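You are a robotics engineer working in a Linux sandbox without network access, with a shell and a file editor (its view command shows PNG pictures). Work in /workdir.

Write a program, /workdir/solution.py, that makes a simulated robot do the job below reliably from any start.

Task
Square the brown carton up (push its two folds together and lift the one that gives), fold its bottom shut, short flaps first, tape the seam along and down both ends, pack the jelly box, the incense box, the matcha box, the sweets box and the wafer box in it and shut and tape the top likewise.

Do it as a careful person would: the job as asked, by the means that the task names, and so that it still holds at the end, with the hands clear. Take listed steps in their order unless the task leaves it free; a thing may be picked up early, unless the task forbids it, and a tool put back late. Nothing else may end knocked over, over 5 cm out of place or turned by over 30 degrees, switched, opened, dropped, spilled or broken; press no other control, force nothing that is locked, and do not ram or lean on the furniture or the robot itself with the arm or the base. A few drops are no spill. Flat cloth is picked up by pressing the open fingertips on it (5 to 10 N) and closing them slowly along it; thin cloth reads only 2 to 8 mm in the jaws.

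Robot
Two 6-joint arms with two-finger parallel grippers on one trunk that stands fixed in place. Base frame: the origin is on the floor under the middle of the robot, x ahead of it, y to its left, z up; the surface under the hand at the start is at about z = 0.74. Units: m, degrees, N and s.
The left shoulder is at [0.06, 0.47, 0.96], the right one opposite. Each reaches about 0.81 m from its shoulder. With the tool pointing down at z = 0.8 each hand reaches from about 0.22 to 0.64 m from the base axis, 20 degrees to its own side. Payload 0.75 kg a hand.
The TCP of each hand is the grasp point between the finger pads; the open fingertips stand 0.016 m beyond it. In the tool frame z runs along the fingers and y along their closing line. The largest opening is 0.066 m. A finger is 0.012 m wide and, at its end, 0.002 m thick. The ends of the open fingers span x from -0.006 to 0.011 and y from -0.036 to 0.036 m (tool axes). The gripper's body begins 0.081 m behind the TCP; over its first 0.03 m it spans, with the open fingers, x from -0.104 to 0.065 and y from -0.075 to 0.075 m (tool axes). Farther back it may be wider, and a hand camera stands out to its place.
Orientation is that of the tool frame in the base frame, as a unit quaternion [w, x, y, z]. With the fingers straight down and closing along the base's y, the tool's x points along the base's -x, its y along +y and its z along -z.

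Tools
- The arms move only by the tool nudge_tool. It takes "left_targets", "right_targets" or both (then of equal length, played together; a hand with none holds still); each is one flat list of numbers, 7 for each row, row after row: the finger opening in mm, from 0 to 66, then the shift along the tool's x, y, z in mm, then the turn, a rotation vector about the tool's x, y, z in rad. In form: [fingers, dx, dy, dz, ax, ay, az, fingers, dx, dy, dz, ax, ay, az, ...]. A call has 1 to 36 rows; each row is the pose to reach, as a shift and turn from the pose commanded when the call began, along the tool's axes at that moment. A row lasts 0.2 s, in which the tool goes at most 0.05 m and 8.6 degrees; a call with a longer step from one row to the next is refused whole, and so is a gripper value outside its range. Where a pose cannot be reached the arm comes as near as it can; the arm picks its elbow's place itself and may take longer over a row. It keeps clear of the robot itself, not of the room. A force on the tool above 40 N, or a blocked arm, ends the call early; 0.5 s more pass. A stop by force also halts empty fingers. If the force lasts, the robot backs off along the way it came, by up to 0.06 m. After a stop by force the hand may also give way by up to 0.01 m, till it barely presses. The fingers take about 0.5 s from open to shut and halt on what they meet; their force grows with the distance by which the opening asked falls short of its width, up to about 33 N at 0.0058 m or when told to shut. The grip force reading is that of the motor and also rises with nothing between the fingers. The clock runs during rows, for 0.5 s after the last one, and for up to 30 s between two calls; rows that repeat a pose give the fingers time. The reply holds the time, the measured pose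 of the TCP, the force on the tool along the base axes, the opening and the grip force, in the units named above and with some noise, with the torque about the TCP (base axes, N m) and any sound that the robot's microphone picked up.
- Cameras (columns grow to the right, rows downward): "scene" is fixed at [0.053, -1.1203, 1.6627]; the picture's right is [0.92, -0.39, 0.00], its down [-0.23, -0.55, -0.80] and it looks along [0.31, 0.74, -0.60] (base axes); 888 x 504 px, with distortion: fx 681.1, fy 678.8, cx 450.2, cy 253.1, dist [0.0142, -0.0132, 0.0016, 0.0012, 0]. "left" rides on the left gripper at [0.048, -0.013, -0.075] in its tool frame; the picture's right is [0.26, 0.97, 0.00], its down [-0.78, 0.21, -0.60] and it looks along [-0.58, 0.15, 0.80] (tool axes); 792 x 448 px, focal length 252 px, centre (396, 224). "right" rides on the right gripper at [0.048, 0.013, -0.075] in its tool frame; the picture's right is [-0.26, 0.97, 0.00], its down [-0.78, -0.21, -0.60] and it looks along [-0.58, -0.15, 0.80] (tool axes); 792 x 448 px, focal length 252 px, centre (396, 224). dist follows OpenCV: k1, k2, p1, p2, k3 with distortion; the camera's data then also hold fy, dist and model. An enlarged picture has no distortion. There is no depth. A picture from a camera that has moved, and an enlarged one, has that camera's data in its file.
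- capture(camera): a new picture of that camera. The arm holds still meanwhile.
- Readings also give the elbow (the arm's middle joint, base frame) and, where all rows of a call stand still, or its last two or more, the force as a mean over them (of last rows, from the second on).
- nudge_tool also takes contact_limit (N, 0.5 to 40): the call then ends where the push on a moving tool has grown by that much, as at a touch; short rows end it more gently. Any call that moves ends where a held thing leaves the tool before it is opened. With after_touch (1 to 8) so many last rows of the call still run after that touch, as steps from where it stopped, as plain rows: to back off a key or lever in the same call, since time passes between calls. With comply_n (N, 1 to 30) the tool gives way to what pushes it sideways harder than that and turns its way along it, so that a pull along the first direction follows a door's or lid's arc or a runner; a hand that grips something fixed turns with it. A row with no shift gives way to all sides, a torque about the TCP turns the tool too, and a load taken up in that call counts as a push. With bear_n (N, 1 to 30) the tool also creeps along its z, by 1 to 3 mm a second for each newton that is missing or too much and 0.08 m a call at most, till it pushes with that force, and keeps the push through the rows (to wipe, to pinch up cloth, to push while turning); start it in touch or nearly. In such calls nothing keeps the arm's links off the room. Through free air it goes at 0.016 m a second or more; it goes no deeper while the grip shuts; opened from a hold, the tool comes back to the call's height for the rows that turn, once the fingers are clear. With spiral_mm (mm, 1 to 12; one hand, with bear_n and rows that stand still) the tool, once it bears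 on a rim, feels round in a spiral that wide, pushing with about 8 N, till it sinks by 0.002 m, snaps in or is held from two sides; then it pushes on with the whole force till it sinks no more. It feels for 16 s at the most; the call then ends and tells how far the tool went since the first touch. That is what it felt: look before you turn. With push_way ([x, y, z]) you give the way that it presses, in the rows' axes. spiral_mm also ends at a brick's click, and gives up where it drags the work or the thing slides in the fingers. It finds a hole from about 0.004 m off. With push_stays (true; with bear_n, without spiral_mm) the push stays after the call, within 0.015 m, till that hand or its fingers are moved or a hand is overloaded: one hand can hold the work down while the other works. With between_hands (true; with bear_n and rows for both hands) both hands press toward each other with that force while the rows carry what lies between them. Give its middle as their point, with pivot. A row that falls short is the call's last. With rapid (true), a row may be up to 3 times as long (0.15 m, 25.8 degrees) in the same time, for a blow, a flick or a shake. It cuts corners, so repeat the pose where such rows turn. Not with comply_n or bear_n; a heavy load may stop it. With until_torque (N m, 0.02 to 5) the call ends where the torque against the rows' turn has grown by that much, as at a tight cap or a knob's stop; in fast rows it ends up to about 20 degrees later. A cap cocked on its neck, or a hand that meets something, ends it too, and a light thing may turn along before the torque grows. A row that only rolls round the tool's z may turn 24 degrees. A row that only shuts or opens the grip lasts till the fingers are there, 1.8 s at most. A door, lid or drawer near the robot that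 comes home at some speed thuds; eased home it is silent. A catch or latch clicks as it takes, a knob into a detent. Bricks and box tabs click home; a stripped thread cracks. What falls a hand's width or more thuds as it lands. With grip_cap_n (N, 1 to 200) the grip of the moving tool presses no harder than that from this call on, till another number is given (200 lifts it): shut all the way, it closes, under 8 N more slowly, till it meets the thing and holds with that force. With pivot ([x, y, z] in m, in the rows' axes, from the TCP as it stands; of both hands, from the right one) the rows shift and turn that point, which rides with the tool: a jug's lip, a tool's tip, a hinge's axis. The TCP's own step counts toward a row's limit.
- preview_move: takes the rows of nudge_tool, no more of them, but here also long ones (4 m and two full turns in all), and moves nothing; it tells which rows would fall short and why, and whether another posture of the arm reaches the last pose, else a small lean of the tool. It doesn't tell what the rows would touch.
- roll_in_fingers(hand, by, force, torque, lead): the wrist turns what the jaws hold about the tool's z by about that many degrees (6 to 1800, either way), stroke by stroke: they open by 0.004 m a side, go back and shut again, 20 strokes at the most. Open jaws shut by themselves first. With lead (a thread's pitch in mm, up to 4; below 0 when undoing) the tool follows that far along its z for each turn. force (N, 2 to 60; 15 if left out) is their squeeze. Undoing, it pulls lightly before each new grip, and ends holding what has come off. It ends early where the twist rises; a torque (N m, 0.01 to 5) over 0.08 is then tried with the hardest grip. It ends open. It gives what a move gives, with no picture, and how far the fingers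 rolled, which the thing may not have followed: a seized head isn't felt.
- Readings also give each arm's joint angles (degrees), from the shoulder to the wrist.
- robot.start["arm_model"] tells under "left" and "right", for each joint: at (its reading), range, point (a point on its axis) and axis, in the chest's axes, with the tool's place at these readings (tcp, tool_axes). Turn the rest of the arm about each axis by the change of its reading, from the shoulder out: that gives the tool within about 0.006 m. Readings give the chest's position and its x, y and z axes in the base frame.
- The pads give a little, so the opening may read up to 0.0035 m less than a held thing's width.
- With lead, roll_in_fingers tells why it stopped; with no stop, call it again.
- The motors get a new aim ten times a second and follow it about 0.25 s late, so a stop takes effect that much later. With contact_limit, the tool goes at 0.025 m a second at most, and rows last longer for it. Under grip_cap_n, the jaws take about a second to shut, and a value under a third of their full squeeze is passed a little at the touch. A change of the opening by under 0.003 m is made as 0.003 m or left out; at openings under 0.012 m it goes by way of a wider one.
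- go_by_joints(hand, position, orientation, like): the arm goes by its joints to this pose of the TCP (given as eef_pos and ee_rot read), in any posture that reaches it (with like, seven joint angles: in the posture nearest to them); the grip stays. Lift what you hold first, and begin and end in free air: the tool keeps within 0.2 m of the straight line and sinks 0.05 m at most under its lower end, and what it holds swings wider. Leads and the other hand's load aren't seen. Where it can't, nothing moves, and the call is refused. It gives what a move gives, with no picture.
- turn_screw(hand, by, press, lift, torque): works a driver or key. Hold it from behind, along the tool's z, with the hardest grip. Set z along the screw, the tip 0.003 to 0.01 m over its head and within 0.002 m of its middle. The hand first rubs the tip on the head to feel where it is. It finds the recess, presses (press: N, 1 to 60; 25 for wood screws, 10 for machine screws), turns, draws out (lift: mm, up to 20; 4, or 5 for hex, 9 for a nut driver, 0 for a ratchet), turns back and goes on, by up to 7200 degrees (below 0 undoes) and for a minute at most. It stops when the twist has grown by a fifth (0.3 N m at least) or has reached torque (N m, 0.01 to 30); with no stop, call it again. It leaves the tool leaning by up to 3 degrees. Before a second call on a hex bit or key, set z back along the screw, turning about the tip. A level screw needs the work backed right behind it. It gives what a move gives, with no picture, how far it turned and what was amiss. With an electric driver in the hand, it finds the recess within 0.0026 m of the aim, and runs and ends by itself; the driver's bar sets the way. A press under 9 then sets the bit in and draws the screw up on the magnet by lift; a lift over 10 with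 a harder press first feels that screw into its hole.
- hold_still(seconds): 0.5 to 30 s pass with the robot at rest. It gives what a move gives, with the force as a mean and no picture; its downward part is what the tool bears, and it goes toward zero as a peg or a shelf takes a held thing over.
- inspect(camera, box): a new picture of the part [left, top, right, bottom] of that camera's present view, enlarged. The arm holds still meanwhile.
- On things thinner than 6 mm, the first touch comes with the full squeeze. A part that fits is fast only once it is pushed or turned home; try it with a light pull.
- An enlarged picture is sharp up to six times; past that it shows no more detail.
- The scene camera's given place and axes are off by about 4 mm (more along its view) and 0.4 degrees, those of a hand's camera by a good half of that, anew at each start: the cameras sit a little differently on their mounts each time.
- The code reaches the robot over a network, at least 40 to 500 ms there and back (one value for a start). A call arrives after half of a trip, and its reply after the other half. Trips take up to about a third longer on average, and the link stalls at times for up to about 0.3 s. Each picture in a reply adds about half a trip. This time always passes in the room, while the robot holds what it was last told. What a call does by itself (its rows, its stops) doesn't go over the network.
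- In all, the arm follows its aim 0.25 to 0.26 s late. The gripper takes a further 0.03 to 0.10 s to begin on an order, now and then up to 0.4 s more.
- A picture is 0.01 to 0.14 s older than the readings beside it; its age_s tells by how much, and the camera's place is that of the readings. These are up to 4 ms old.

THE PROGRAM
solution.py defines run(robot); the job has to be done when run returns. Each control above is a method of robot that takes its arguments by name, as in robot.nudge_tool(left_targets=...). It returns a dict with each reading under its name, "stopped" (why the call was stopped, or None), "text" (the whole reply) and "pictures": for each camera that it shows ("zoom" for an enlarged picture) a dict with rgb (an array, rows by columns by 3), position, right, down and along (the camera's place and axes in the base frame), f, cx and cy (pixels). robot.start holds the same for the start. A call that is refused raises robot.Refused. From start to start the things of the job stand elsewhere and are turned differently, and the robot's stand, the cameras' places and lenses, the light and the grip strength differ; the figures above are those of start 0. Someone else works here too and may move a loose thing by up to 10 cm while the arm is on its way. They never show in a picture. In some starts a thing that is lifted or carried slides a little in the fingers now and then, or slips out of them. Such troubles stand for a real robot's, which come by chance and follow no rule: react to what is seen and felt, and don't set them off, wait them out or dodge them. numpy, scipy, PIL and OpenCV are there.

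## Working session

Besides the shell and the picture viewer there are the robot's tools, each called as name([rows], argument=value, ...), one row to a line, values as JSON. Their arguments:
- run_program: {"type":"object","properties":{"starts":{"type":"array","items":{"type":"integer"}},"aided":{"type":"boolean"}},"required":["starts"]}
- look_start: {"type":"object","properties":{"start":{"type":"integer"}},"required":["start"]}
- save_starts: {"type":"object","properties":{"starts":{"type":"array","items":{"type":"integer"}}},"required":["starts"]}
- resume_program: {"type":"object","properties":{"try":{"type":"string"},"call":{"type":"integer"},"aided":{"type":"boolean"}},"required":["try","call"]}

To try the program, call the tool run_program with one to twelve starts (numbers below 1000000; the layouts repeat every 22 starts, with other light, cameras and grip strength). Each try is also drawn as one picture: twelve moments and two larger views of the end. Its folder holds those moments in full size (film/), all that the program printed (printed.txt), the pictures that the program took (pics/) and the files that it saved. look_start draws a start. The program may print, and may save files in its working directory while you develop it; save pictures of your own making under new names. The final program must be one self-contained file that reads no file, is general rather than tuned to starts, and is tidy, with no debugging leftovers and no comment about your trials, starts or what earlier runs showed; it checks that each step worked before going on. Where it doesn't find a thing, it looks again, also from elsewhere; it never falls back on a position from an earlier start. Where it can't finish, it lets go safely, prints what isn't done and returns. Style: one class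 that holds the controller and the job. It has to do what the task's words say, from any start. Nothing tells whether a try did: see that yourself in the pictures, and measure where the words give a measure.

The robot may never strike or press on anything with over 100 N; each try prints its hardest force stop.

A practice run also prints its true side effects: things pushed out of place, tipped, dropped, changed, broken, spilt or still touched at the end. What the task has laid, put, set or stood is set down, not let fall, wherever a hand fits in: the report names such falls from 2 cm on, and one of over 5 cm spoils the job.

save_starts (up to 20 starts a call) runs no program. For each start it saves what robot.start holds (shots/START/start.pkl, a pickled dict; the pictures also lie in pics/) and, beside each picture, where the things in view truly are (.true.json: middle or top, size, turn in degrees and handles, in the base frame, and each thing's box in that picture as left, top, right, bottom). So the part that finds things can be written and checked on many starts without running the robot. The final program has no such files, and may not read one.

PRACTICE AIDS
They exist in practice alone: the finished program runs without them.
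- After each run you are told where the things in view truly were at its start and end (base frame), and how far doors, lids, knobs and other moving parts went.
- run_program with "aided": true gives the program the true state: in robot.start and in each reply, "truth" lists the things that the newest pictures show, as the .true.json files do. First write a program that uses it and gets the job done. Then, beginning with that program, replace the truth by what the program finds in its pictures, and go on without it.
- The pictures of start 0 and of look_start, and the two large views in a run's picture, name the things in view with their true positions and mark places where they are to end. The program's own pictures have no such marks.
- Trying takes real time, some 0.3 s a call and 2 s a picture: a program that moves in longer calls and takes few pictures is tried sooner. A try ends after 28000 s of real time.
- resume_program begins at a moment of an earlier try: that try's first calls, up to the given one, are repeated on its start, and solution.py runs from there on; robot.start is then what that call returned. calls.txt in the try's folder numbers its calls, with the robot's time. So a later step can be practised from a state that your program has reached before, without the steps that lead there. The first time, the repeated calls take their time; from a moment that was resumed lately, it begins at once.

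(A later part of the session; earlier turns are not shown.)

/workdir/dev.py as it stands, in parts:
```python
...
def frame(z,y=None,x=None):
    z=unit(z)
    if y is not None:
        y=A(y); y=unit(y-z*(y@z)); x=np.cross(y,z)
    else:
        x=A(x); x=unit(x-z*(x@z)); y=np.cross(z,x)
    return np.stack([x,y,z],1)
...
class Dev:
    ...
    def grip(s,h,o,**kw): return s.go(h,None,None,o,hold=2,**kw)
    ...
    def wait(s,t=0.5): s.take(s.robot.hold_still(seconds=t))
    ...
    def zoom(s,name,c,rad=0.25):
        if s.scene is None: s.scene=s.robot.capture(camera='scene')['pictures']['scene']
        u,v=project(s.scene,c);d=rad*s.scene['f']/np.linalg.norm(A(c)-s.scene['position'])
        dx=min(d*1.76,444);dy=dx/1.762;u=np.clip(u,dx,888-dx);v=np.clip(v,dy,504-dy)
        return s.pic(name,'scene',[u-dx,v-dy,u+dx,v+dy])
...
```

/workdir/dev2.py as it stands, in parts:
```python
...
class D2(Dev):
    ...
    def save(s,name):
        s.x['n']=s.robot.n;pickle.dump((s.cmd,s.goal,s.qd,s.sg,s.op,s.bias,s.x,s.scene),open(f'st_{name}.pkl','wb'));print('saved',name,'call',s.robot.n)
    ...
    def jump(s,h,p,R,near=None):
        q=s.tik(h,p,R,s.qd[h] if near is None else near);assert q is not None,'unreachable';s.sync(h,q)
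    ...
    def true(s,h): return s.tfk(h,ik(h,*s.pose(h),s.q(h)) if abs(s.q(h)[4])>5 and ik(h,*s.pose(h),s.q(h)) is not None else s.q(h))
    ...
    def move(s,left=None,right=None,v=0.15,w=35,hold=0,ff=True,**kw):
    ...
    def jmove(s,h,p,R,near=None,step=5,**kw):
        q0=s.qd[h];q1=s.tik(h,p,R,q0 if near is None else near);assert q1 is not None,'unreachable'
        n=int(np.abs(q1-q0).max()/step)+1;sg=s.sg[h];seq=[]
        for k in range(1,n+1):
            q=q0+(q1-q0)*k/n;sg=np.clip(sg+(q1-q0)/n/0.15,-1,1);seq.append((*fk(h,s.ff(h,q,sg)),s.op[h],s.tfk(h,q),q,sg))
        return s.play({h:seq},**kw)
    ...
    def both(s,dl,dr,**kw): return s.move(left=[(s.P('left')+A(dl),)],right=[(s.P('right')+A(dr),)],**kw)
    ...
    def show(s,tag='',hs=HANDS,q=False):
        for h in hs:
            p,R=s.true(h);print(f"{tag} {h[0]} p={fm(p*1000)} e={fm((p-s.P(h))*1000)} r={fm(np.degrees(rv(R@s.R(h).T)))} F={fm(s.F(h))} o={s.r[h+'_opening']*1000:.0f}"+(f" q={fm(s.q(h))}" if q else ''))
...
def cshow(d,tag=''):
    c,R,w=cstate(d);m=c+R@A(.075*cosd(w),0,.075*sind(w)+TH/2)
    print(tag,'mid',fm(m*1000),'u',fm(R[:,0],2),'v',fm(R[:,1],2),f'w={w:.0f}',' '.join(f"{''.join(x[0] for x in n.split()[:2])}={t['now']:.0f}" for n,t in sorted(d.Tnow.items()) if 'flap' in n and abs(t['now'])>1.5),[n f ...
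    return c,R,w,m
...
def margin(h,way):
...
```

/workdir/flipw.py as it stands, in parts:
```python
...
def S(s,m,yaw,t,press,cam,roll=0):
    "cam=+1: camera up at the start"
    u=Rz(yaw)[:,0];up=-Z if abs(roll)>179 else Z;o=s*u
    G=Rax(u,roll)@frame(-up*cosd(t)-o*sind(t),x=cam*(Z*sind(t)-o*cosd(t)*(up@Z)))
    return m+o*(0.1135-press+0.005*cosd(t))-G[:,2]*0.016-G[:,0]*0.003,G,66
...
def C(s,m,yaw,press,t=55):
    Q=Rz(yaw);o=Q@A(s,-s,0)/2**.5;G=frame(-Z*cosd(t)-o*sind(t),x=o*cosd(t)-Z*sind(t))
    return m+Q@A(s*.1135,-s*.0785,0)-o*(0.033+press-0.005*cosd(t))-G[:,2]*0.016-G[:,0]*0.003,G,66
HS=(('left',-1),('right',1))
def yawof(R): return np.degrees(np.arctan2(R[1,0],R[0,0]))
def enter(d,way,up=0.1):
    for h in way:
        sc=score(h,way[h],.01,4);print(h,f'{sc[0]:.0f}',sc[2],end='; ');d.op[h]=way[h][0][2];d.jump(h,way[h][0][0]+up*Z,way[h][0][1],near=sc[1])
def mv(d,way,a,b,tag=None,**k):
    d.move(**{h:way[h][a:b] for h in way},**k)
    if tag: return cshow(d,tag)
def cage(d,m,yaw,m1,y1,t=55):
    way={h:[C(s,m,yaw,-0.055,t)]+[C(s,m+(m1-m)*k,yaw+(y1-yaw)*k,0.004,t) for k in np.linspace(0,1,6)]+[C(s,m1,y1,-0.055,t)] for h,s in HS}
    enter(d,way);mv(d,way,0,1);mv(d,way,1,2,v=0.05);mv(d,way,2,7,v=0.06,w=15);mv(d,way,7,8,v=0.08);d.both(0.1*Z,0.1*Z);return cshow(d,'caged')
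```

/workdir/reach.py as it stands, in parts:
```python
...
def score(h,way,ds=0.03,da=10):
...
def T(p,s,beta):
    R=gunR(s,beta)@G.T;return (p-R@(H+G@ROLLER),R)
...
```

View /workdir/v/a.png

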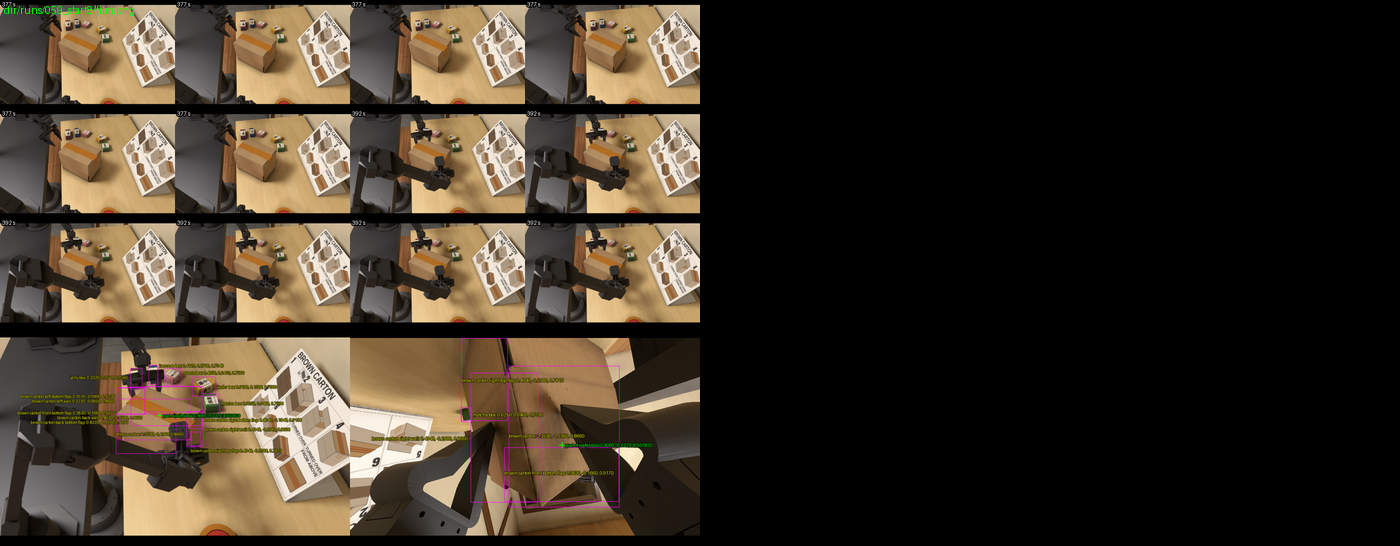

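```bash
cd /workdir; python3 - <<'E'
import re
s=open('flipw.py').read()
a=s.index('def C(');b=s.index('HS=')
s=s[:a]+'''def C(s,m,yaw,press,t=55,dl=0):
    Q=Rz(yaw);ph=45+dl;o=Q@A(s*cosd(ph),-s*sind(ph),0);G=frame(-Z*cosd(t)-o*sind(t),x=o*cosd(t)-Z*sind(t))
    return m+Q@A(s*(.1135-.033*sind(ph)),-s*(.0785-.033*cosd(ph)),0)-o*(press-0.005*cosd(t))-G[:,2]*0.016-G[:,0]*0.003,G,66
'''+s[b:]
s=s.replace('''way={h:[C(s,m,yaw,-0.055,t)]+[C(s,m+(m1-m)*k,yaw+(y1-yaw)*k,0.004,t) for k in np.linspace(0,1,6)]+[C(s,m1,y1,-0.055,t)] for h,s in HS}''','way=cageway(m,yaw,m1,y1,t)')
s+='''def cageway(m,yaw,m1,y1,t=55):
    return {h:[C(s,m,yaw,-0.055,t,dl)]+[C(s,m+(m1-m)*k,yaw+(y1-yaw)*k,0.004,t,dl) for k in np.linspace(0,1,6)]+[C(s,m1,y1,-0.055,t,dl)] for h,s,dl in(('left',-1,-20),('right',1,-10))}
def rollway(g,yaw,sg,hi=A(0.37,-0.05,0.955),e=A(0.37,0,0.829)):
    return {h:[S(s,g,yaw,79,-0.02,1),S(s,g,yaw,79,0.01,1),S(s,g+0.04*Z,yaw,85,0.01,1)]+[S(s,hi,-90,90,0.01,1,sg*r) for r in range(0,181,30)]+[S(s,e+z*Z,-90,82,p,1,sg*180) for z,p in((0.04,0.01),(0,0.01),(0,-0.02))] for h,s in HS}
def tip(m,o,half,hz,a,G,r=0.055): return m+o*half+hz*Z+r*(Z*cosd(a)+o*sind(a))-0.008*(o*cosd(a)-Z*sind(a))-G[:,2]*0.014,G,0
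def splayS(m,u): return {h:[tip(m,s*u,0.11,0.0465,a,frame(-Z*cosd(10)-s*u*sind(10),x=-s*u)) for a in(-18,0,25,50,70,40,10)] for h,s in HS}
def splayL(m,u,k=1,cam=-1): return {h:[tip(m,-k*s*np.cross(Z,u),0.075,0.0505,a,frame(-Z*cosd(35)-s*u*sind(35),x=cam*s*u)) for a in(-18,0,25,50,70,40,10)] for h,s in HS}
def chk(tag,way,up=0.08): print(tag,[(h,*[(f'{x[0]:.0f}',x[2]) for x in [score(h,[(way[h][0][0]+up*Z,way[h][0][1])]+way[h],.01,4)]]) for h in way])
'''
open('flipw.py','w').write(s)
E
python3 - <<'E'
from flipw import *
chk('cage',cageway(A(.408,-.134,.85),-40,A(.37,-.08,.85),-90))
chk('cage2',cageway(A(.37,0,.80),-90,A(.37,-.15,.80),-40))
for sg in(1,-1): chk('roll',rollway(A(.37,-.08,.832),-90,sg))
m=A(.37,0,.7925);u=A(0,-1,0);chk('S',splayS(m,u))
for k in(1,-1):
  for cam in(1,-1): chk('L',splayL(m,u,k,cam))
E
```

```text
cage [('left', ('6', 'sing')), ('right', ('13', 'keep'))]
cage2 [('left', ('15', 'sing')), ('right', ('-12', 'keep'))]
roll [('left', ('12', 'lo6')), ('right', ('12', 'lo6'))]
roll [('left', ('17', 'lo6')), ('right', ('11', 'lo6'))]
S [('left', ('38', 'hi6')), ('right', ('38', 'hi6'))]
L [('left', ('22', 'hi2')), ('right', ('23', 'sing'))]
L [('left', ('22', 'hi2')), ('right', ('23', 'sing'))]
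L [('left', ('23', 'sing')), ('right', ('22', 'hi2'))]
L [('left', ('23', 'sing')), ('right', ('22', 'hi2'))]
```

```bash
cd /workdir; cat > solution.py <<'E'
import sys;sys.path.insert(0,'/workdir')
from flipw import *
def run(robot):
    d=D2(robot,state='055:taped');d.wait()
    c,R,w,m=cshow(d);d.rel('left',0.08*Z);m=m-0.015*Z
    c,R,w,m=cage(d,m,yawof(R),A(0.37,-0.08,m[2]),-90);d.save('F');way=rollway(A(m[0],m[1],0.832),yawof(R),-1)
    enter(d,way);mv(d,way,0,1);mv(d,way,1,2,'grip',v=0.04);mv(d,way,2,4,'up',v=0.06);mv(d,way,4,10,'rolled',w=35);mv(d,way,10,12,'down',v=0.06);d.show();mv(d,way,12,13,v=0.04)
    d.both(0.15*Z,0.15*Z);c,R,w,m=cshow(d,'flipped');d.save('flipped');u=R[:,0]
    way=splayS(m,u)
    enter(d,way,0.06);mv(d,way,0,1);mv(d,way,1,5,'short',v=0.05);d.wait(2);mv(d,way,5,7,v=0.08);d.both(0.07*Z-0.05*u,0.07*Z+0.05*u);c,R,w,m=cshow(d,'rest');u=R[:,0]
    way=splayL(m,u)
    enter(d,way,0.06);mv(d,way,0,1);d.zoom('in',m,0.25);mv(d,way,1,5,'long',v=0.05);d.wait(2);mv(d,way,5,7,v=0.08);d.both(0.08*Z-0.1*u,0.08*Z+0.15*u);cshow(d,'rest');d.zoom('open',m,0.25);d.save('open')
E
```

```text
(no output)
```

resume_program(try="055_start8", call=174, aided=true)

```text
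start 8: the program ran to its end; ended at 457 s after 34 calls; force stops 0; side effects: none; picture: runs/060_start8/film.png
truly, at the start (base frame, m): brown carton middle [0.426, -0.128, 0.742], turned -98.0 degrees; jelly box middle [0.347, 0.07, 0.756], turned -83.0 degrees; brown carton inside top [0.382, -0.122, 0.818], turned -98.0 degrees; incense box middle [0.429, 0.1, 0.754], turned -92.0 degrees; matcha box middle [0.618, 0.038, 0.759], turned 87.0 degrees; sweets box middle [0.495, 0.241, 0.756], turned -131.0 degrees; wafer box middle [0.618, 0.15, 0.758], turned 24.0 degrees; brown carton left bottom flap middle [0.347, -0.081, 0.748], turned to 0.0 degrees (shut 90.0, open 0.0); brown carton front bottom flap middle [0.338, -0.116, 0.742], turned to 0.0 degrees (shut 90.0, open 0.0); brown carton left wall middle [0.431, -0.094, 0.748], turned to 2.0 degrees (shut 90.0, open 0.0); brown carton back bottom flap middle [0.316, -0.264, 0.751], turned to 0.0 degrees (shut 90.0, open 0.0); brown carton back wall middle [0.404, -0.277, 0.751], turned to 178.0 degrees (shut 90.0, open 0.0); brown carton right bottom flap middle [0.315, -0.299, 0.744], turned to -0.0 degrees (shut 90.0, open 0.0); brown carton left top flap middle [0.515, -0.106, 0.748], turned to 0.0 degrees (shut 90.0, open 0.0); brown carton front top flap middle [0.514, -0.141, 0.742], turned to 0.0 degrees (shut 90.0, open 0.0); brown carton right wall middle [0.399, -0.312, 0.744], turned to 2.0 degrees (shut 90.0, open 0.0)
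truly, at the end (base frame, m): brown carton middle [0.446, -0.012, 0.792], turned -95.0 degrees; brown carton inside top [0.369, -0.005, 0.748], turned -95.0 degrees; matcha box middle [0.625, 0.04, 0.759], turned 88.0 degrees; sweets box middle [0.495, 0.241, 0.756], turned -131.0 degrees; wafer box middle [0.618, 0.15, 0.758], turned 24.0 degrees; brown carton left top flap middle [0.381, 0.126, 0.872], turned to -31.5 degrees (shut 90.0, open 0.0); brown carton right top flap middle [0.357, -0.136, 0.872], turned to -31.6 degrees (shut 90.0, open 0.0); brown carton front top flap middle [0.463, -0.013, 0.877], turned to -26.8 degrees (shut 90.0, open 0.0); brown carton back top flap middle [0.276, 0.003, 0.877], turned to -25.8 degrees (shut 90.0, open 0.0); brown carton left wall middle [0.379, 0.106, 0.792], turned to 89.8 degrees (shut 90.0, open 0.0); brown carton right wall middle [0.359, -0.116, 0.792], turned to 89.8 degrees (shut 90.0, open 0.0); brown carton left bottom flap middle [0.376, 0.068, 0.746], turned to 89.9 degrees (shut 90.0, open 0.0); brown carton back wall middle [0.293, 0.002, 0.792], turned to 90.2 degrees (shut 90.0, open 0.0); brown carton right bottom flap middle [0.362, -0.078, 0.746], turned to 89.9 degrees (shut 90.0, open 0.0); brown carton front bottom flap middle [0.408, -0.008, 0.742], turned to 90.1 degrees (shut 90.0, open 0.0); brown carton back bottom flap middle [0.331, -0.002, 0.742], turned to 90.2 degrees (shut 90.0, open 0.0)
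truly, parts that move: brown carton left bottom flap turns from 90 (shut) to 0 (open) degrees: 0 at the start, 0 to 90 on the way, 89.9 at the end; brown carton front bottom flap turns from 90 (shut) to 0 (open) degrees: 0 at the start, 0 to 90.1 on the way, 90.1 at the end; brown carton left wall turns from 90 (shut) to 0 (open) degrees: 2 at the start, 2 to 89.8 on the way, 89.8 at the end; brown carton back bottom flap turns from 90 (shut) to 0 (open) degrees: 0 at the start, 0 to 90.3 on the way, 90.2 at the end; brown carton back wall turns from 90 (shut) to 0 (open) degrees: 178 at the start, 90.2 to 178 on the way, 90.2 at the end; brown carton right bottom flap turns from 90 (shut) to 0 (open) degrees: -0 at the start, -0 to 90 on the way, 89.9 at the end; brown carton left top flap turns from 90 (shut) to 0 (open) degrees: 0 at the start, -60.2 to 0.1 on the way, -31.5 at the end; brown carton front top flap turns from 90 (shut) to 0 (open) degrees: 0 at the start, -52.1 to 4.4 on the way, -26.8 at the end
 mid 408,-134,866 u 0.77,-0.64,0.00 v 0.00,-0.00,-1.00 w=90 bb=90 fb=90 ft=4 lb=90 
left 9 sing; right 14 keep; caged mid 370,-81,866 u 0.01,-1.00,-0.00 v 0.00,0.00,-1.00 w=90 bb=90 fb=90 lb=90 rb=90 
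saved F call 183
left 17 lo6; right 12 lo6; grip mid 376,-83,866 u 0.01,-1.00,-0.00 v -0.00,0.00,-1.00 w=90 fb=90 lb=90 rb=90 
up mid 380,-52,985 u -0.01,-1.00,0.02 v -0.01,-0.02,-1.00 w=90 ft=3 lb=90 rb=90 
rolled mid 376,-51,915 u -0.03,-1.00,0.01 v 0.01,0.01,1.00 w=90 ft=3 lb=90 rb=90 
down mid 375,-1,792 u -0.00,-1.00,0.00 v -0.00,0.00,1.00 w=90 ft=3 lb=90 rb=90 
 l p=375,129,832 e=5,10,-2 r=1,0,1 F=-10,19,9 o=66
 r p=376,-130,833 e=6,-10,-1 r=-0,-0,-1 F=-9,-22,9 o=66
flipped mid 373,-1,792 u -0.01,-1.00,0.00 v -0.00,0.00,1.00 w=90 ft=3 lb=90 rb=90 
saved flipped call 192
left 41 hi6; right 40 hi6; short mid 370,-2,792 u -0.00,-1.00,-0.00 v -0.00,-0.00,1.00 w=90 ft=3 lb=90 lt=-60 rb=90 rt=-60 
rest mid 370,-2,792 u -0.00,-1.00,-0.00 v -0.00,0.00,1.00 w=90 ft=3 lb=90 lt=-32 rb=90 rt=-32 
left 21 far; right 23 sing; long mid 369,-5,792 u -0.09,-1.00,0.00 v -0.00,0.00,1.00 w=90 bb=90 bt=-48 fb=90 ft=-51 lt=-32 rt=-32 
rest mid 369,-5,792 u -0.09,-1.00,0.00 v -0.00,0.00,1.00 w=90 bt=-26 ft=-27 lb=90 lt=-32 rb=90 rt=-32 
saved open call 208
```

```bash
cd /workdir; ./vw 2 600
```

```text
/workdir/runs/060_start8 2
```

View /workdir/v/a.png

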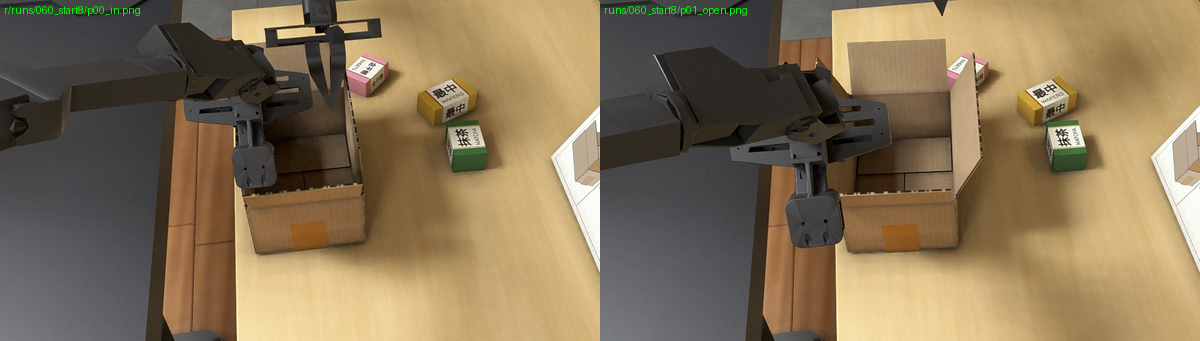

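```bash
cd /workdir
cat > pk.py <<'E'
from flipw import *
def grasp(c,az,t,H,off=0,deep=0.016):
    "tool leaning by t, pointing to azimuth az, camera on the lower side; tips deep below the top"
    a=Rz(az)[:,0];G=frame(a*sind(t)-Z*cosd(t),x=-a);return A(c[0],c[1],c[2]+H/2-deep)+a*off-G[:,2]*0.012-G[:,0]*0.003,G
def pick(d,h,b,az,t,off=0):
    p,G=grasp(b['centre'],az,t,b['size'][2],off);o=min(66,b['size'][1]*1000+18);d.op[h]=o
    d.jmove(h,p+0.09*Z,G,near=score(h,[(p+0.09*Z,G),(p,G)])[1]);d.move(**{h:[(p+0.03*Z,),(p,)]},v=0.1);d.grip(h,0,grip_cap_n=8);print('held',b['name'],d.r[h+'_opening'],end=' ');return p-A(b['centre']),G
def plan(m,u,du,H,t=8,dn=0.008,z=0.7475):
    n=np.cross(Z,u);return grasp(m*A(1,1,0)+u*du+n*dn+Z*(z+H/2+0.003),yawof(np.stack([n]*3,1)),t,H)
def pushway(m,u,s):
    n=np.cross(Z,u);G=frame(s*u*sind(20)+n*0.1-Z*cosd(20),x=-n);P=lambda a,z:(m*A(1,1,0)+s*u*a+n*0.012+Z*z-G[:,2]*0.016,G,0)
    return [P(-0.012,0.81),P(-0.012,0.762),P(0.059,0.762),P(0.02,0.77),P(0,0.84)]
if __name__=='__main__':
    m=A(.369,-.005,.7925);u=Rz(-95)[:,0]
    for du in(.035,-.035): chk('put',{'left':[plan(m,u,du,.036)]},0.14)
    for s in(1,-1): chk('push',{'left':pushway(m,u,s)},0.0)
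    chk('matcha',{'left':[grasp((.625,.04,.759),-70,50,.038,-.02)]},.09);chk('wafer',{'left':[grasp((.618,.15,.758),10,45,.036,-.02)]},.09)
E
python3 pk.py
cat > solution.py <<'E'
import sys;sys.path.insert(0,'/workdir')
from pk import *
def run(robot):
    d=D2(robot,state='060:open');d.wait();h='left'
    c,R,w,m=cshow(d);u=R[:,0];d.jump('right',A(.35,-.35,1.02),DOWN,near=A(0,0,90,0,80,0));d.jump(h,A(.35,.25,1.0),DOWN,near=A(0,0,90,0,80,0))
    def box(n): d.pic('x',h);d.wait();return d.T[n+' box']
    def pack(n,du,z=0.7475):
        b=box(n);az=(b['yaw']+130)%180-130;pick(d,h,b,az,8);p,G=plan(m,u,du,b['size'][2],z=z)
        d.go(h,A(*d.P(h)[:2],0.95));d.jmove(h,A(*p[:2],0.95)-0.02*u,G);d.go(h,p+0.05*Z);d.go(h,p,v=0.06);d.show('',[h]);d.grip(h,b['size'][1]*1000+8,grip_cap_n=200);d.rel(h,0.05*Z,v=0.08)
    def up(): d.go(h,A(m[0],m[1]+0.02,0.95))
    def rep():
        c,R,w,mm=cshow(d);print('  ',[(k[:3],fm(R.T@(A(t['centre'])-mm)*1000),t['yaw'],t['tilt']) for k,t in d.Tnow.items() if k.endswith('box') and abs(t['centre'][1])<.12 and t['centre'][0]<.5])
    def push(s): d.move(left=pushway(m,u,s),v=0.07)
    def fetch(n,az,t):
        b=box(n);pick(d,h,b,az,t,-0.02);d.rel(h,0.07*Z);p,G=grasp((.50,.13,b['centre'][2]+.002),-45,t,b['size'][2],-0.02);d.jmove(h,p+0.07*Z,G);d.go(h,p,v=0.06);d.grip(h,66,grip_cap_n=200);d.rel(h,0.1*Z)
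    fetch('wafer',10,45);pack('wafer',0.035);push(1);up();rep()
    fetch('matcha',-70,50);pack('matcha',-0.035);push(-1);up();rep();d.save('ends')
    pack('jelly',0.027);up();rep();pack('incense',-0.027);up();rep();pack('sweets',0,0.779);up();rep();d.pic('in',h);d.rel(h,A(0,.2,.05));d.zoom('packed',m,0.2);d.save('packed')
E
```

```text
put [('left', ('0', 'far'))]
put [('left', ('23', 'hi2'))]
push [('left', ('16', 'hi2'))]
push [('left', ('-99', None))]
matcha [('left', ('5', 'hi2'))]
wafer [('left', ('15', 'hi2'))]
```

```bash
cd /workdir; python3 - <<'E'
s=open('solution.py').read()
s=s.replace("fetch('matcha',-70,50);pack('matcha',-0.035);push(-1);up();rep();d.save('ends')","""fetch('matcha',-70,50);pack('matcha',-0.035);up();d.rel(h,A(0,.25,.03));w=pushway(m,u,-1);d.op['right']=0;d.jmove('right',w[0][0]+A(0,-.02,.14),w[0][1]);d.move(right=w,v=0.07);d.rel('right',A(0,-.02,.11));d.rel('right',A(0,-.25,.03));rep();d.save('ends')""")
open('solution.py','w').write(s)
E
```

```text
(no output)
```

resume_program(try="060_start8", call=208, aided=true)

```text
start 8: the program crashed; ended at 484 s after 15 calls; force stops 0; side effects: none; picture: runs/061_start8/film.png
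truly, at the start (base frame, m): brown carton middle [0.426, -0.128, 0.742], turned -98.0 degrees; jelly box middle [0.347, 0.07, 0.756], turned -83.0 degrees; brown carton inside top [0.382, -0.122, 0.818], turned -98.0 degrees; incense box middle [0.429, 0.1, 0.754], turned -92.0 degrees; matcha box middle [0.618, 0.038, 0.759], turned 87.0 degrees; sweets box middle [0.495, 0.241, 0.756], turned -131.0 degrees; wafer box middle [0.618, 0.15, 0.758], turned 24.0 degrees; brown carton left bottom flap middle [0.347, -0.081, 0.748], turned to 0.0 degrees (shut 90.0, open 0.0); brown carton front bottom flap middle [0.338, -0.116, 0.742], turned to 0.0 degrees (shut 90.0, open 0.0); brown carton left wall middle [0.431, -0.094, 0.748], turned to 2.0 degrees (shut 90.0, open 0.0); brown carton back bottom flap middle [0.316, -0.264, 0.751], turned to 0.0 degrees (shut 90.0, open 0.0); brown carton back wall middle [0.404, -0.277, 0.751], turned to 178.0 degrees (shut 90.0, open 0.0); brown carton right bottom flap middle [0.315, -0.299, 0.744], turned to -0.0 degrees (shut 90.0, open 0.0); brown carton left top flap middle [0.515, -0.106, 0.748], turned to 0.0 degrees (shut 90.0, open 0.0); brown carton front top flap middle [0.514, -0.141, 0.742], turned to 0.0 degrees (shut 90.0, open 0.0); brown carton right wall middle [0.399, -0.312, 0.744], turned to 2.0 degrees (shut 90.0, open 0.0)
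truly, at the end (base frame, m): brown carton middle [0.383, 0.05, 0.792], turned -66.0 degrees; jelly box middle [0.342, 0.251, 0.761], turned -108.0 degrees; brown carton inside top [0.313, 0.018, 0.748], turned -66.0 degrees; incense box middle [0.412, 0.27, 0.754], turned -90.0 degrees; matcha box middle [0.625, 0.04, 0.759], turned 88.0 degrees; sweets box middle [0.495, 0.241, 0.756], turned -131.0 degrees; wafer box middle [0.594, 0.144, 0.758], turned 13.0 degrees; brown carton front top flap middle [0.398, 0.056, 0.878], turned to -24.4 degrees (shut 90.0, open 0.0); brown carton left top flap middle [0.259, 0.138, 0.872], turned to -31.5 degrees (shut 90.0, open 0.0); brown carton front bottom flap middle [0.349, 0.034, 0.742], turned to 90.1 degrees (shut 90.0, open 0.0); brown carton left wall middle [0.268, 0.12, 0.792], turned to 89.8 degrees (shut 90.0, open 0.0); brown carton left bottom flap middle [0.283, 0.085, 0.746], turned to 89.9 degrees (shut 90.0, open 0.0); brown carton right top flap middle [0.367, -0.102, 0.872], turned to -31.4 degrees (shut 90.0, open 0.0); brown carton right wall middle [0.359, -0.084, 0.792], turned to 89.8 degrees (shut 90.0, open 0.0); brown carton back bottom flap middle [0.278, 0.002, 0.742], turned to 90.2 degrees (shut 90.0, open 0.0); brown carton back wall middle [0.243, -0.013, 0.792], turned to 90.2 degrees (shut 90.0, open 0.0)
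truly, parts that move: brown carton left bottom flap turns from 90 (shut) to 0 (open) degrees: 0 at the start, 0 to 90 on the way, 89.9 at the end; brown carton front bottom flap turns from 90 (shut) to 0 (open) degrees: 0 at the start, 0 to 90.1 on the way, 90.1 at the end; brown carton left wall turns from 90 (shut) to 0 (open) degrees: 2 at the start, 2 to 89.8 on the way, 89.8 at the end; brown carton back bottom flap turns from 90 (shut) to 0 (open) degrees: 0 at the start, 0 to 90.3 on the way, 90.2 at the end; brown carton back wall turns from 90 (shut) to 0 (open) degrees: 178 at the start, 90.2 to 178 on the way, 90.2 at the end; brown carton right bottom flap turns from 90 (shut) to 0 (open) degrees: -0 at the start, -0 to 90 on the way, 89.9 at the end; brown carton left top flap turns from 90 (shut) to 0 (open) degrees: 0 at the start, -60.2 to 0.1 on the way, -31.5 at the end; brown carton front top flap turns from 90 (shut) to 0 (open) degrees: 0 at the start, -52.1 to 4.4 on the way, -24.4 at the end
 mid 369,-5,792 u -0.09,-1.00,0.00 v -0.00,0.00,1.00 w=90 bt=-26 ft=-27 lb=90 lt=-32 rb=90 rt=-32 
held wafer box 0.0518    ! stopped in row 3 (left hand): the held thing left the tool; the commanded pose is now the measured one
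Traceback (most recent call last):
  File "solution.py", line 16, in run
    fetch('wafer',10,45);pack('wafer',0.035);push(1);up();rep()
                         ~~~~^^^^^^^^^^^^^^^
  File "solution.py", line 8, in pack
    b=box(n);az=(b['yaw']+130)%180-130;pick(d,h,b,az,8);p,G=plan(m,u,du,b['size'][2],z=z)
                                       ~~~~^^^^^^^^^^^^
  File "/workdir/pk.py", line 7, in pick
    d.jmove(h,p+0.09*Z,G,near=score(h,[(p+0.09*Z,G),(p,G)])[1]);d.move(**{h:[(p+0.03*Z,),(p,)]},v=0.1);d.grip(h,0,grip_cap_n=8);print('held',b['name'],d.r[h+'_opening'],end=' ');return p-A(b['centre']),G
    ~~~~~~~^^^^^^^^^^^^^^^^^^^^^^^^^^^^^^^^^^^^^^^^^^^^^^^^^^^^
  File "/workdir/dev2.py", line 64, in jmove
    q0=s.qd[h];q1=s.tik(h,p,R,q0 if near is None else near);assert q1 is not None,'unreachable'
                                                                   ^^^^^^^^^^^^^^
AssertionError: unreachable
```

```bash
cd /workdir; ./vw 2 600 'p*_in.png' 'p*packed.png'
```

```text
/workdir/runs/061_start8 1
```

View /workdir/v/a.png

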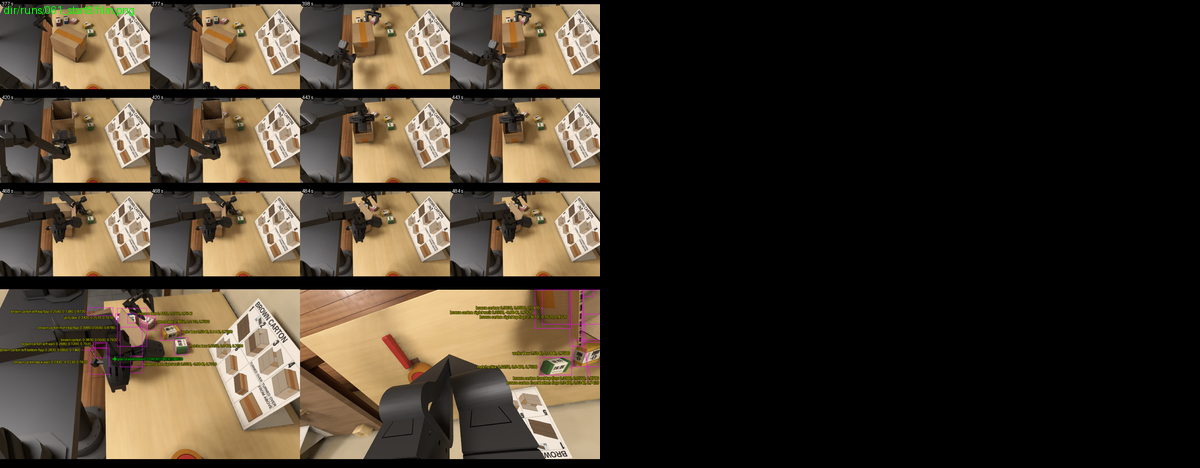

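```bash
cd /workdir
cat > solution.py <<'E'
import sys;sys.path.insert(0,'/workdir')
from flipw import *
def run(robot):
    d=D2(robot,state='060:open');d.wait()
    def st(tag):
        c,R,w,m=cshow(d,tag);return m,R[:,0],np.cross(Z,R[:,0])
    m,u,n=st('')
    def tip(s,r,a,t):
        o=s*u;hinge=m+o*0.11+0.0465*Z;e=Z*cosd(a)-o*sind(a);nn=o*cosd(a)+Z*sind(a)
        G=frame(-Z*cosd(t)-o*sind(t),x=o);return hinge+e*r+nn*0.009-G[:,2]*0.014,G,0
    T=lambda s,a:tip(s,.05 if a<=90 else .05-(a-90)*0.00015,a,45-a/3 if a<0 else 45 if a<=90 else 45-(a-90)*0.16)
    way={h:[(T(s,-45)[0]+s*u*0.03,T(s,-45)[1],0)]+[T(s,a) for a in(-45,-20,0,30,60,90,115,138,115,90,60,30)] for h,s in HS}
    d.both(A(0,.05,.03),A(0,-.05,.03));enter(d,way,0.06);mv(d,way,0,1);mv(d,way,1,9,v=0.07);d.wait(5);st('bent');d.show();mv(d,way,9,13,v=0.1);m,u,n=st('rest');top=m+0.0465*Z
    d.both(-0.06*u+0.07*Z,0.03*u+0.05*Z);d.save('bent')
    G=frame(-Z,x=-n);cen=top+n*0.035
    W=lambda z,o:(cen+Z*(z/1000+0.016),G,o)
    def tip(s,a,du,r=.058,t=32,azd=-60):
        o=s*n;hinge=m+o*0.075+0.0505*Z+u*du;e=Z*cosd(a)-o*sind(a);nn=o*cosd(a)+Z*sind(a);az=Rz(azd)@o
        G=frame(-Z*cosd(t)-az*sind(t),x=az);return hinge+e*r+nn*0.008-G[:,2]*0.014,G,0
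    L=lambda a:tip(-1,a,-0.06);p0=L(-45)[0]-0.025*n
    d.jmove('left',p0+0.07*Z,L(0)[1],near=margin('left',[L(-20),L(90)])[1]);d.go('left',p0)
    p=W(50,48)[0];d.jmove('right',p+u*0.14+0.01*Z,G,near=margin('right',[W(50,0),W(0,0)])[1]);d.go('right',p,G,50)
    z=11;d.move(right=[W(z,50)],v=0.05);d.save('in');o=66;d.grip('right',o)
    for k in range(14):
        now=d.r['right_opening']*1000;tz=(d.true('right')[0]-top)[2]*1000-16
        E=np.arange(-20,21,.5);e=E[np.argmin(np.abs(220-152*cosd(E)-now-0.77*(3.5+76*sind(E)-tz)))]
        print(f'z={z} tz={tz:.0f} o={o} now={now:.1f} e={e}',[t['now'] for k,t in d.Tnow.items() if 'top flap' in k and k[0] in 'lr'])
        if e<=-3: break
        while o-now>4: o-=3
        z-=5 if e>8 else 3;d.move(right=[W(z,o)],v=0.03)
    d.save('wedge');d.move(left=[L(a) for a in(-45,-20,0,30,65,105)],v=0.05);m,u,n=st('near');d.zoom('fold',top,0.2)
    d.grip('right',30);d.rel('right',0.06*Z+0.005*n);d.go('right',d.P('right')+0.19*u+0.02*Z,None,0)
    F=lambda a:tip(1,a,0.03);p0=F(-45)[0]+0.025*n
    d.jmove('right',p0+0.14*u+0.05*Z,F(0)[1],near=margin('right',[F(-25),F(90)])[1]);d.go('right',p0);st('by');d.move(right=[F(a) for a in(-45,-20,0,30,65,105)],v=0.05);st('far')
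    d.wait(5);d.both(0.06*Z-0.02*n,0.06*Z+0.02*n,v=0.05);st('rest');d.save('rest');d.zoom('rest',top,0.2)
E
```

```text
(no output)
```

resume_program(try="060_start8", call=208, aided=true)

```text
start 8: the program crashed; ended at 491 s after 12 calls; force stops 2, the hardest at 40 N; side effects: none; picture: runs/062_start8/film.png
truly, at the start (base frame, m): brown carton middle [0.426, -0.128, 0.742], turned -98.0 degrees; jelly box middle [0.347, 0.07, 0.756], turned -83.0 degrees; brown carton inside top [0.382, -0.122, 0.818], turned -98.0 degrees; incense box middle [0.429, 0.1, 0.754], turned -92.0 degrees; matcha box middle [0.618, 0.038, 0.759], turned 87.0 degrees; sweets box middle [0.495, 0.241, 0.756], turned -131.0 degrees; wafer box middle [0.618, 0.15, 0.758], turned 24.0 degrees; brown carton left bottom flap middle [0.347, -0.081, 0.748], turned to 0.0 degrees (shut 90.0, open 0.0); brown carton front bottom flap middle [0.338, -0.116, 0.742], turned to 0.0 degrees (shut 90.0, open 0.0); brown carton left wall middle [0.431, -0.094, 0.748], turned to 2.0 degrees (shut 90.0, open 0.0); brown carton back bottom flap middle [0.316, -0.264, 0.751], turned to 0.0 degrees (shut 90.0, open 0.0); brown carton back wall middle [0.404, -0.277, 0.751], turned to 178.0 degrees (shut 90.0, open 0.0); brown carton right bottom flap middle [0.315, -0.299, 0.744], turned to -0.0 degrees (shut 90.0, open 0.0); brown carton left top flap middle [0.515, -0.106, 0.748], turned to 0.0 degrees (shut 90.0, open 0.0); brown carton front top flap middle [0.514, -0.141, 0.742], turned to 0.0 degrees (shut 90.0, open 0.0); brown carton right wall middle [0.399, -0.312, 0.744], turned to 2.0 degrees (shut 90.0, open 0.0)
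truly, at the end (base frame, m): brown carton middle [0.505, -0.002, 0.792], turned -98.0 degrees; jelly box middle [0.342, 0.251, 0.761], turned -108.0 degrees; brown carton inside top [0.429, 0.008, 0.748], turned -98.0 degrees; incense box middle [0.412, 0.27, 0.754], turned -90.0 degrees; matcha box middle [0.625, 0.04, 0.759], turned 88.0 degrees; sweets box middle [0.495, 0.241, 0.756], turned -131.0 degrees; wafer box middle [0.618, 0.15, 0.758], turned 24.0 degrees; brown carton right top flap middle [0.411, -0.118, 0.874], turned to -24.2 degrees (shut 90.0, open 0.0); brown carton back top flap middle [0.336, 0.02, 0.878], turned to -25.4 degrees (shut 90.0, open 0.0); brown carton back wall middle [0.352, 0.018, 0.792], turned to 90.2 degrees (shut 90.0, open 0.0); brown carton right wall middle [0.413, -0.103, 0.792], turned to 89.8 degrees (shut 90.0, open 0.0); brown carton left top flap middle [0.446, 0.134, 0.874], turned to -24.2 degrees (shut 90.0, open 0.0); brown carton front top flap middle [0.522, -0.005, 0.877], turned to -26.7 degrees (shut 90.0, open 0.0); brown carton left wall middle [0.444, 0.119, 0.792], turned to 89.8 degrees (shut 90.0, open 0.0); brown carton back bottom flap middle [0.39, 0.013, 0.742], turned to 90.2 degrees (shut 90.0, open 0.0); brown carton right bottom flap middle [0.419, -0.065, 0.746], turned to 89.9 degrees (shut 90.0, open 0.0)
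truly, parts that move: brown carton left bottom flap turns from 90 (shut) to 0 (open) degrees: 0 at the start, 0 to 89.9 on the way, 89.9 at the end; brown carton front bottom flap turns from 90 (shut) to 0 (open) degrees: 0 at the start, 0 to 90.1 on the way, 90.1 at the end; brown carton left wall turns from 90 (shut) to 0 (open) degrees: 2 at the start, 2 to 89.8 on the way, 89.8 at the end; brown carton back bottom flap turns from 90 (shut) to 0 (open) degrees: 0 at the start, 0 to 90.2 on the way, 90.2 at the end; brown carton back wall turns from 90 (shut) to 0 (open) degrees: 178 at the start, 90.2 to 178 on the way, 90.2 at the end; brown carton right bottom flap turns from 90 (shut) to 0 (open) degrees: -0 at the start, -0 to 89.9 on the way, 89.9 at the end; brown carton left top flap turns from 90 (shut) to 0 (open) degrees: 0 at the start, -31.5 to 0 on the way, -24.2 at the end; brown carton front top flap turns from 90 (shut) to 0 (open) degrees: 0 at the start, -26.8 to 0 on the way, -26.7 at the end
 mid 369,-5,792 u -0.09,-1.00,0.00 v -0.00,0.00,1.00 w=90 bt=-26 ft=-27 lb=90 lt=-32 rb=90 rt=-32 
left 35 sing; right 17 keep;    ! stopped in row 11 (right hand): the force on the tool passed its limit at 40 N (the readings are from after the stop); the commanded pose is now the measured one
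bent mid 401,-5,813 u -0.08,-1.00,-0.01 v 0.29,-0.04,0.96 w=90 bb=90 bt=-25 lb=90 lt=-22 rb=90 rt=-22 
 l p=396,123,879 e=-1,0,-0 r=0,0,-0 F=5,-4,-1 o=0
 r p=373,-129,877 e=-1,-0,-0 r=0,0,0 F=8,5,-4 o=0
   ! stopped in row 4 (right hand): the force on the tool passed its limit at 40 N (the readings are from after the stop); the commanded pose is now the measured one
rest mid 428,-5,796 u -0.12,-0.99,-0.01 v 0.04,-0.01,1.00 w=90 bb=90 bt=-25 lb=90 lt=-19 rb=90 rt=-20 
saved bent call 217
Traceback (most recent call last):
  File "solution.py", line 22, in run
    p=W(50,48)[0];d.jmove('right',p+u*0.14+0.01*Z,G,near=margin('right',[W(50,0),W(0,0)])[1]);d.go('right',p,G,50)
                                                                                              ~~~~^^^^^^^^^^^^^^^^
  File "/workdir/dev.py", line 113, in go
    def go(s,h,p=None,R=None,o=None,**kw): return s.move(**{h:[(p,R,o)]},**kw)
                                                  ~~~~~~^^^^^^^^^^^^^^^^^^^^^^
  File "/workdir/dev2.py", line 58, in move
    assert q1 is not None and np.abs(q1-q).max()<75,f'unreachable {h} {g[0]} {q} {q1} {ik_all(h,*g)}'
           ^^^^^^^^^^^^^^^^^^^^^^^^^^^^^^^^^^^^^^^^
AssertionError: unreachable right [ 0.463  -0.0095  0.9086] [45.8607 59.432  20.7952  3.5779 99.1813 54.3667] None []
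```

```bash
cd /workdir; ./vw 2 600
```

```text
/workdir/runs/062_start8 1
```

View /workdir/v/a.png

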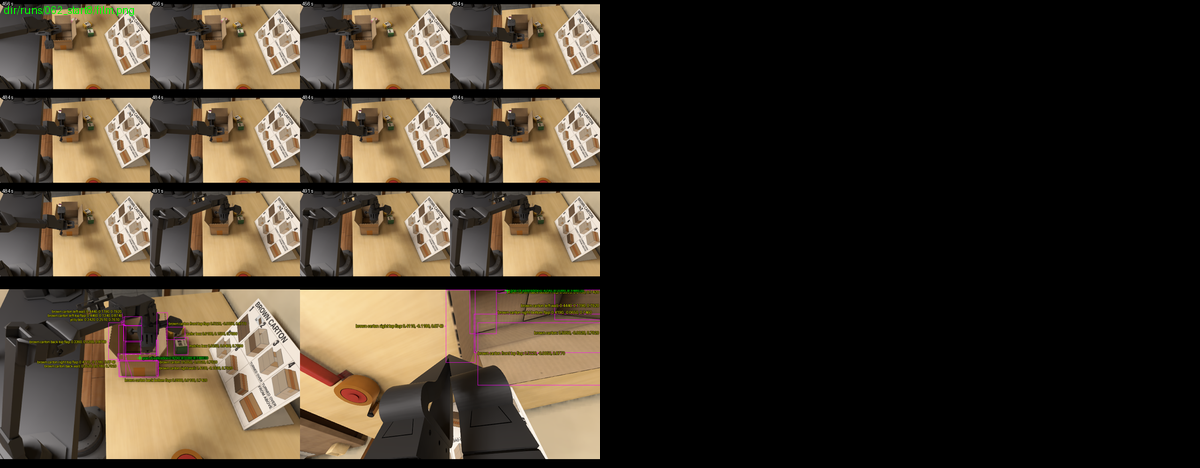

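```bash
cd /workdir
python3 - <<'E'
s=open('solution.py').read()
s=s.replace("45-a/3 if a<0 else 45 if a<=90","min(45,8+a*0.6) if a<=90")
s=s.replace("[(T(s,-45)[0]+s*u*0.03,T(s,-45)[1],0)]+[T(s,a) for a in(-45,-20,0,30,60","[(T(s,0)[0]+s*u*k,T(s,0)[1],0) for k in(0.06,0.04,0.02)]+[T(s,a) for a in(0,30,60")
s=s.replace("p0=L(-45)[0]-0.025*n","p0=L(0)[0]-0.06*n-0.008*Z").replace("p0=F(-45)[0]+0.025*n","p0=F(0)[0]+0.06*n-0.008*Z").replace("(-45,-20,0,30,65,105)","(0,30,65,105)")
open('solution.py','w').write(s)
E
```

```text
(no output)
```

resume_program(try="060_start8", call=208, aided=true)

```text
start 8: the program ran to its end; ended at 534 s after 34 calls; force stops 0; side effects: none; picture: runs/063_start8/film.png
truly, at the start (base frame, m): brown carton middle [0.426, -0.128, 0.742], turned -98.0 degrees; jelly box middle [0.347, 0.07, 0.756], turned -83.0 degrees; brown carton inside top [0.382, -0.122, 0.818], turned -98.0 degrees; incense box middle [0.429, 0.1, 0.754], turned -92.0 degrees; matcha box middle [0.618, 0.038, 0.759], turned 87.0 degrees; sweets box middle [0.495, 0.241, 0.756], turned -131.0 degrees; wafer box middle [0.618, 0.15, 0.758], turned 24.0 degrees; brown carton left bottom flap middle [0.347, -0.081, 0.748], turned to 0.0 degrees (shut 90.0, open 0.0); brown carton front bottom flap middle [0.338, -0.116, 0.742], turned to 0.0 degrees (shut 90.0, open 0.0); brown carton left wall middle [0.431, -0.094, 0.748], turned to 2.0 degrees (shut 90.0, open 0.0); brown carton back bottom flap middle [0.316, -0.264, 0.751], turned to 0.0 degrees (shut 90.0, open 0.0); brown carton back wall middle [0.404, -0.277, 0.751], turned to 178.0 degrees (shut 90.0, open 0.0); brown carton right bottom flap middle [0.315, -0.299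, 0.744], turned to -0.0 degrees (shut 90.0, open 0.0); brown carton left top flap middle [0.515, -0.106, 0.748], turned to 0.0 degrees (shut 90.0, open 0.0); brown carton front top flap middle [0.514, -0.141, 0.742], turned to 0.0 degrees (shut 90.0, open 0.0); brown carton right wall middle [0.399, -0.312, 0.744], turned to 2.0 degrees (shut 90.0, open 0.0)
truly, at the end (base frame, m): brown carton middle [0.449, -0.017, 0.792], turned -97.0 degrees; jelly box middle [0.342, 0.251, 0.761], turned -108.0 degrees; brown carton inside top [0.372, -0.008, 0.748], turned -97.0 degrees; incense box middle [0.412, 0.27, 0.754], turned -90.0 degrees; matcha box middle [0.625, 0.04, 0.759], turned 88.0 degrees; sweets box middle [0.495, 0.241, 0.756], turned -131.0 degrees; wafer box middle [0.618, 0.15, 0.758], turned 24.0 degrees; brown carton front top flap middle [0.419, -0.014, 0.867], turned to 51.8 degrees (shut 90.0, open 0.0); brown carton back top flap middle [0.326, -0.003, 0.866], turned to 52.8 degrees (shut 90.0, open 0.0); brown carton left top flap middle [0.381, 0.065, 0.841], turned to 87.3 degrees (shut 90.0, open 0.0); brown carton right top flap middle [0.363, -0.081, 0.841], turned to 87.3 degrees (shut 90.0, open 0.0); brown carton left wall middle [0.386, 0.103, 0.792], turned to 89.7 degrees (shut 90.0, open 0.0); brown carton back wall middle [0.296, 0.001, 0.792], turned to 90.3 degrees (shut 90.0, open 0.0); brown carton right wall middle [0.358, -0.119, 0.792], turned to 89.7 degrees (shut 90.0, open 0.0); brown carton front bottom flap middle [0.411, -0.013, 0.742], turned to 90.0 degrees (shut 90.0, open 0.0); brown carton left bottom flap middle [0.381, 0.065, 0.745], turned to 89.8 degrees (shut 90.0, open 0.0)
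truly, parts that move: brown carton left bottom flap turns from 90 (shut) to 0 (open) degrees: 0 at the start, 0 to 89.9 on the way, 89.8 at the end; brown carton front bottom flap turns from 90 (shut) to 0 (open) degrees: 0 at the start, 0 to 90.1 on the way, 90 at the end; brown carton left wall turns from 90 (shut) to 0 (open) degrees: 2 at the start, 2 to 89.8 on the way, 89.7 at the end; brown carton back bottom flap turns from 90 (shut) to 0 (open) degrees: 0 at the start, 0 to 90.2 on the way, 90.1 at the end; brown carton back wall turns from 90 (shut) to 0 (open) degrees: 178 at the start, 90.2 to 178 on the way, 90.3 at the end; brown carton right bottom flap turns from 90 (shut) to 0 (open) degrees: -0 at the start, -0 to 89.9 on the way, 89.8 at the end; brown carton left top flap turns from 90 (shut) to 0 (open) degrees: 0 at the start, -31.5 to 130.6 on the way, 87.3 at the end; brown carton front top flap turns from 90 (shut) to 0 (open) degrees: 0 at the start, -26.8 to 90.3 on the way, 51.8 at the end
 mid 369,-5,792 u -0.09,-1.00,0.00 v -0.00,0.00,1.00 w=90 bt=-26 ft=-27 lb=90 lt=-32 rb=90 rt=-32 
left 35 sing; right 25 sing; bent mid 372,-7,792 u -0.09,-1.00,0.00 v -0.00,0.00,1.00 w=90 bb=90 fb=90 lb=90 lt=131 rb=90 rt=131 
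 l p=377,73,830 e=-0,-5,6 r=-1,-0,-0 F=-3,1,5 o=0
 r p=362,-84,830 e=1,4,5 r=1,-0,-0 F=-4,-2,5 o=0
rest mid 371,-7,792 u -0.09,-1.00,-0.00 v -0.00,-0.00,1.00 w=90 bt=-26 ft=-27 lb=90 lt=77 rb=90 rt=77 
saved bent call 217
saved in call 222
z=11 tz=12 o=66 now=65.5 e=13.0 [77.8, 76.9]
z=6 tz=10 o=66 now=65.5 e=9.0 [79.0, 76.9]
z=1 tz=7 o=66 now=64.6 e=6.5 [81.6, 78.7]
z=-2 tz=4 o=66 now=63.9 e=5.5 [83.3, 80.3]
z=-5 tz=2 o=66 now=63.2 e=3.5 [85.3, 82.3]
z=-8 tz=-0 o=66 now=62.6 e=3.0 [86.8, 83.7]
z=-11 tz=-3 o=66 now=62.1 e=1.0 [89.2, 86.2]
z=-14 tz=-8 o=66 now=61.7 e=-2.0 [92.4, 89.4]
z=-17 tz=-14 o=63 now=62.3 e=-6.5 [97.0, 94.3]
saved wedge call 231
near mid 374,-9,792 u -0.11,-0.99,0.00 v 0.00,0.00,1.00 w=90 bb=90 bt=91 fb=90 ft=-27 lb=90 lt=96 rt=98 
by mid 375,-10,792 u -0.11,-0.99,0.00 v 0.00,0.00,1.00 w=90 bb=90 bt=90 fb=90 ft=-27 lb=90 lt=90 rt=90 
far mid 375,-10,792 u -0.11,-0.99,0.00 v 0.00,-0.00,1.00 w=90 bt=90 ft=90 lb=90 lt=90 rb=90 rt=90 
rest mid 372,-8,792 u -0.12,-0.99,-0.00 v -0.00,-0.00,1.00 w=90 bt=53 fb=90 ft=52 lt=87 rb=90 rt=87 
saved rest call 241
```

```bash
cd /workdir; ./vw 2 600
```

```text
/workdir/runs/063_start8 2
```

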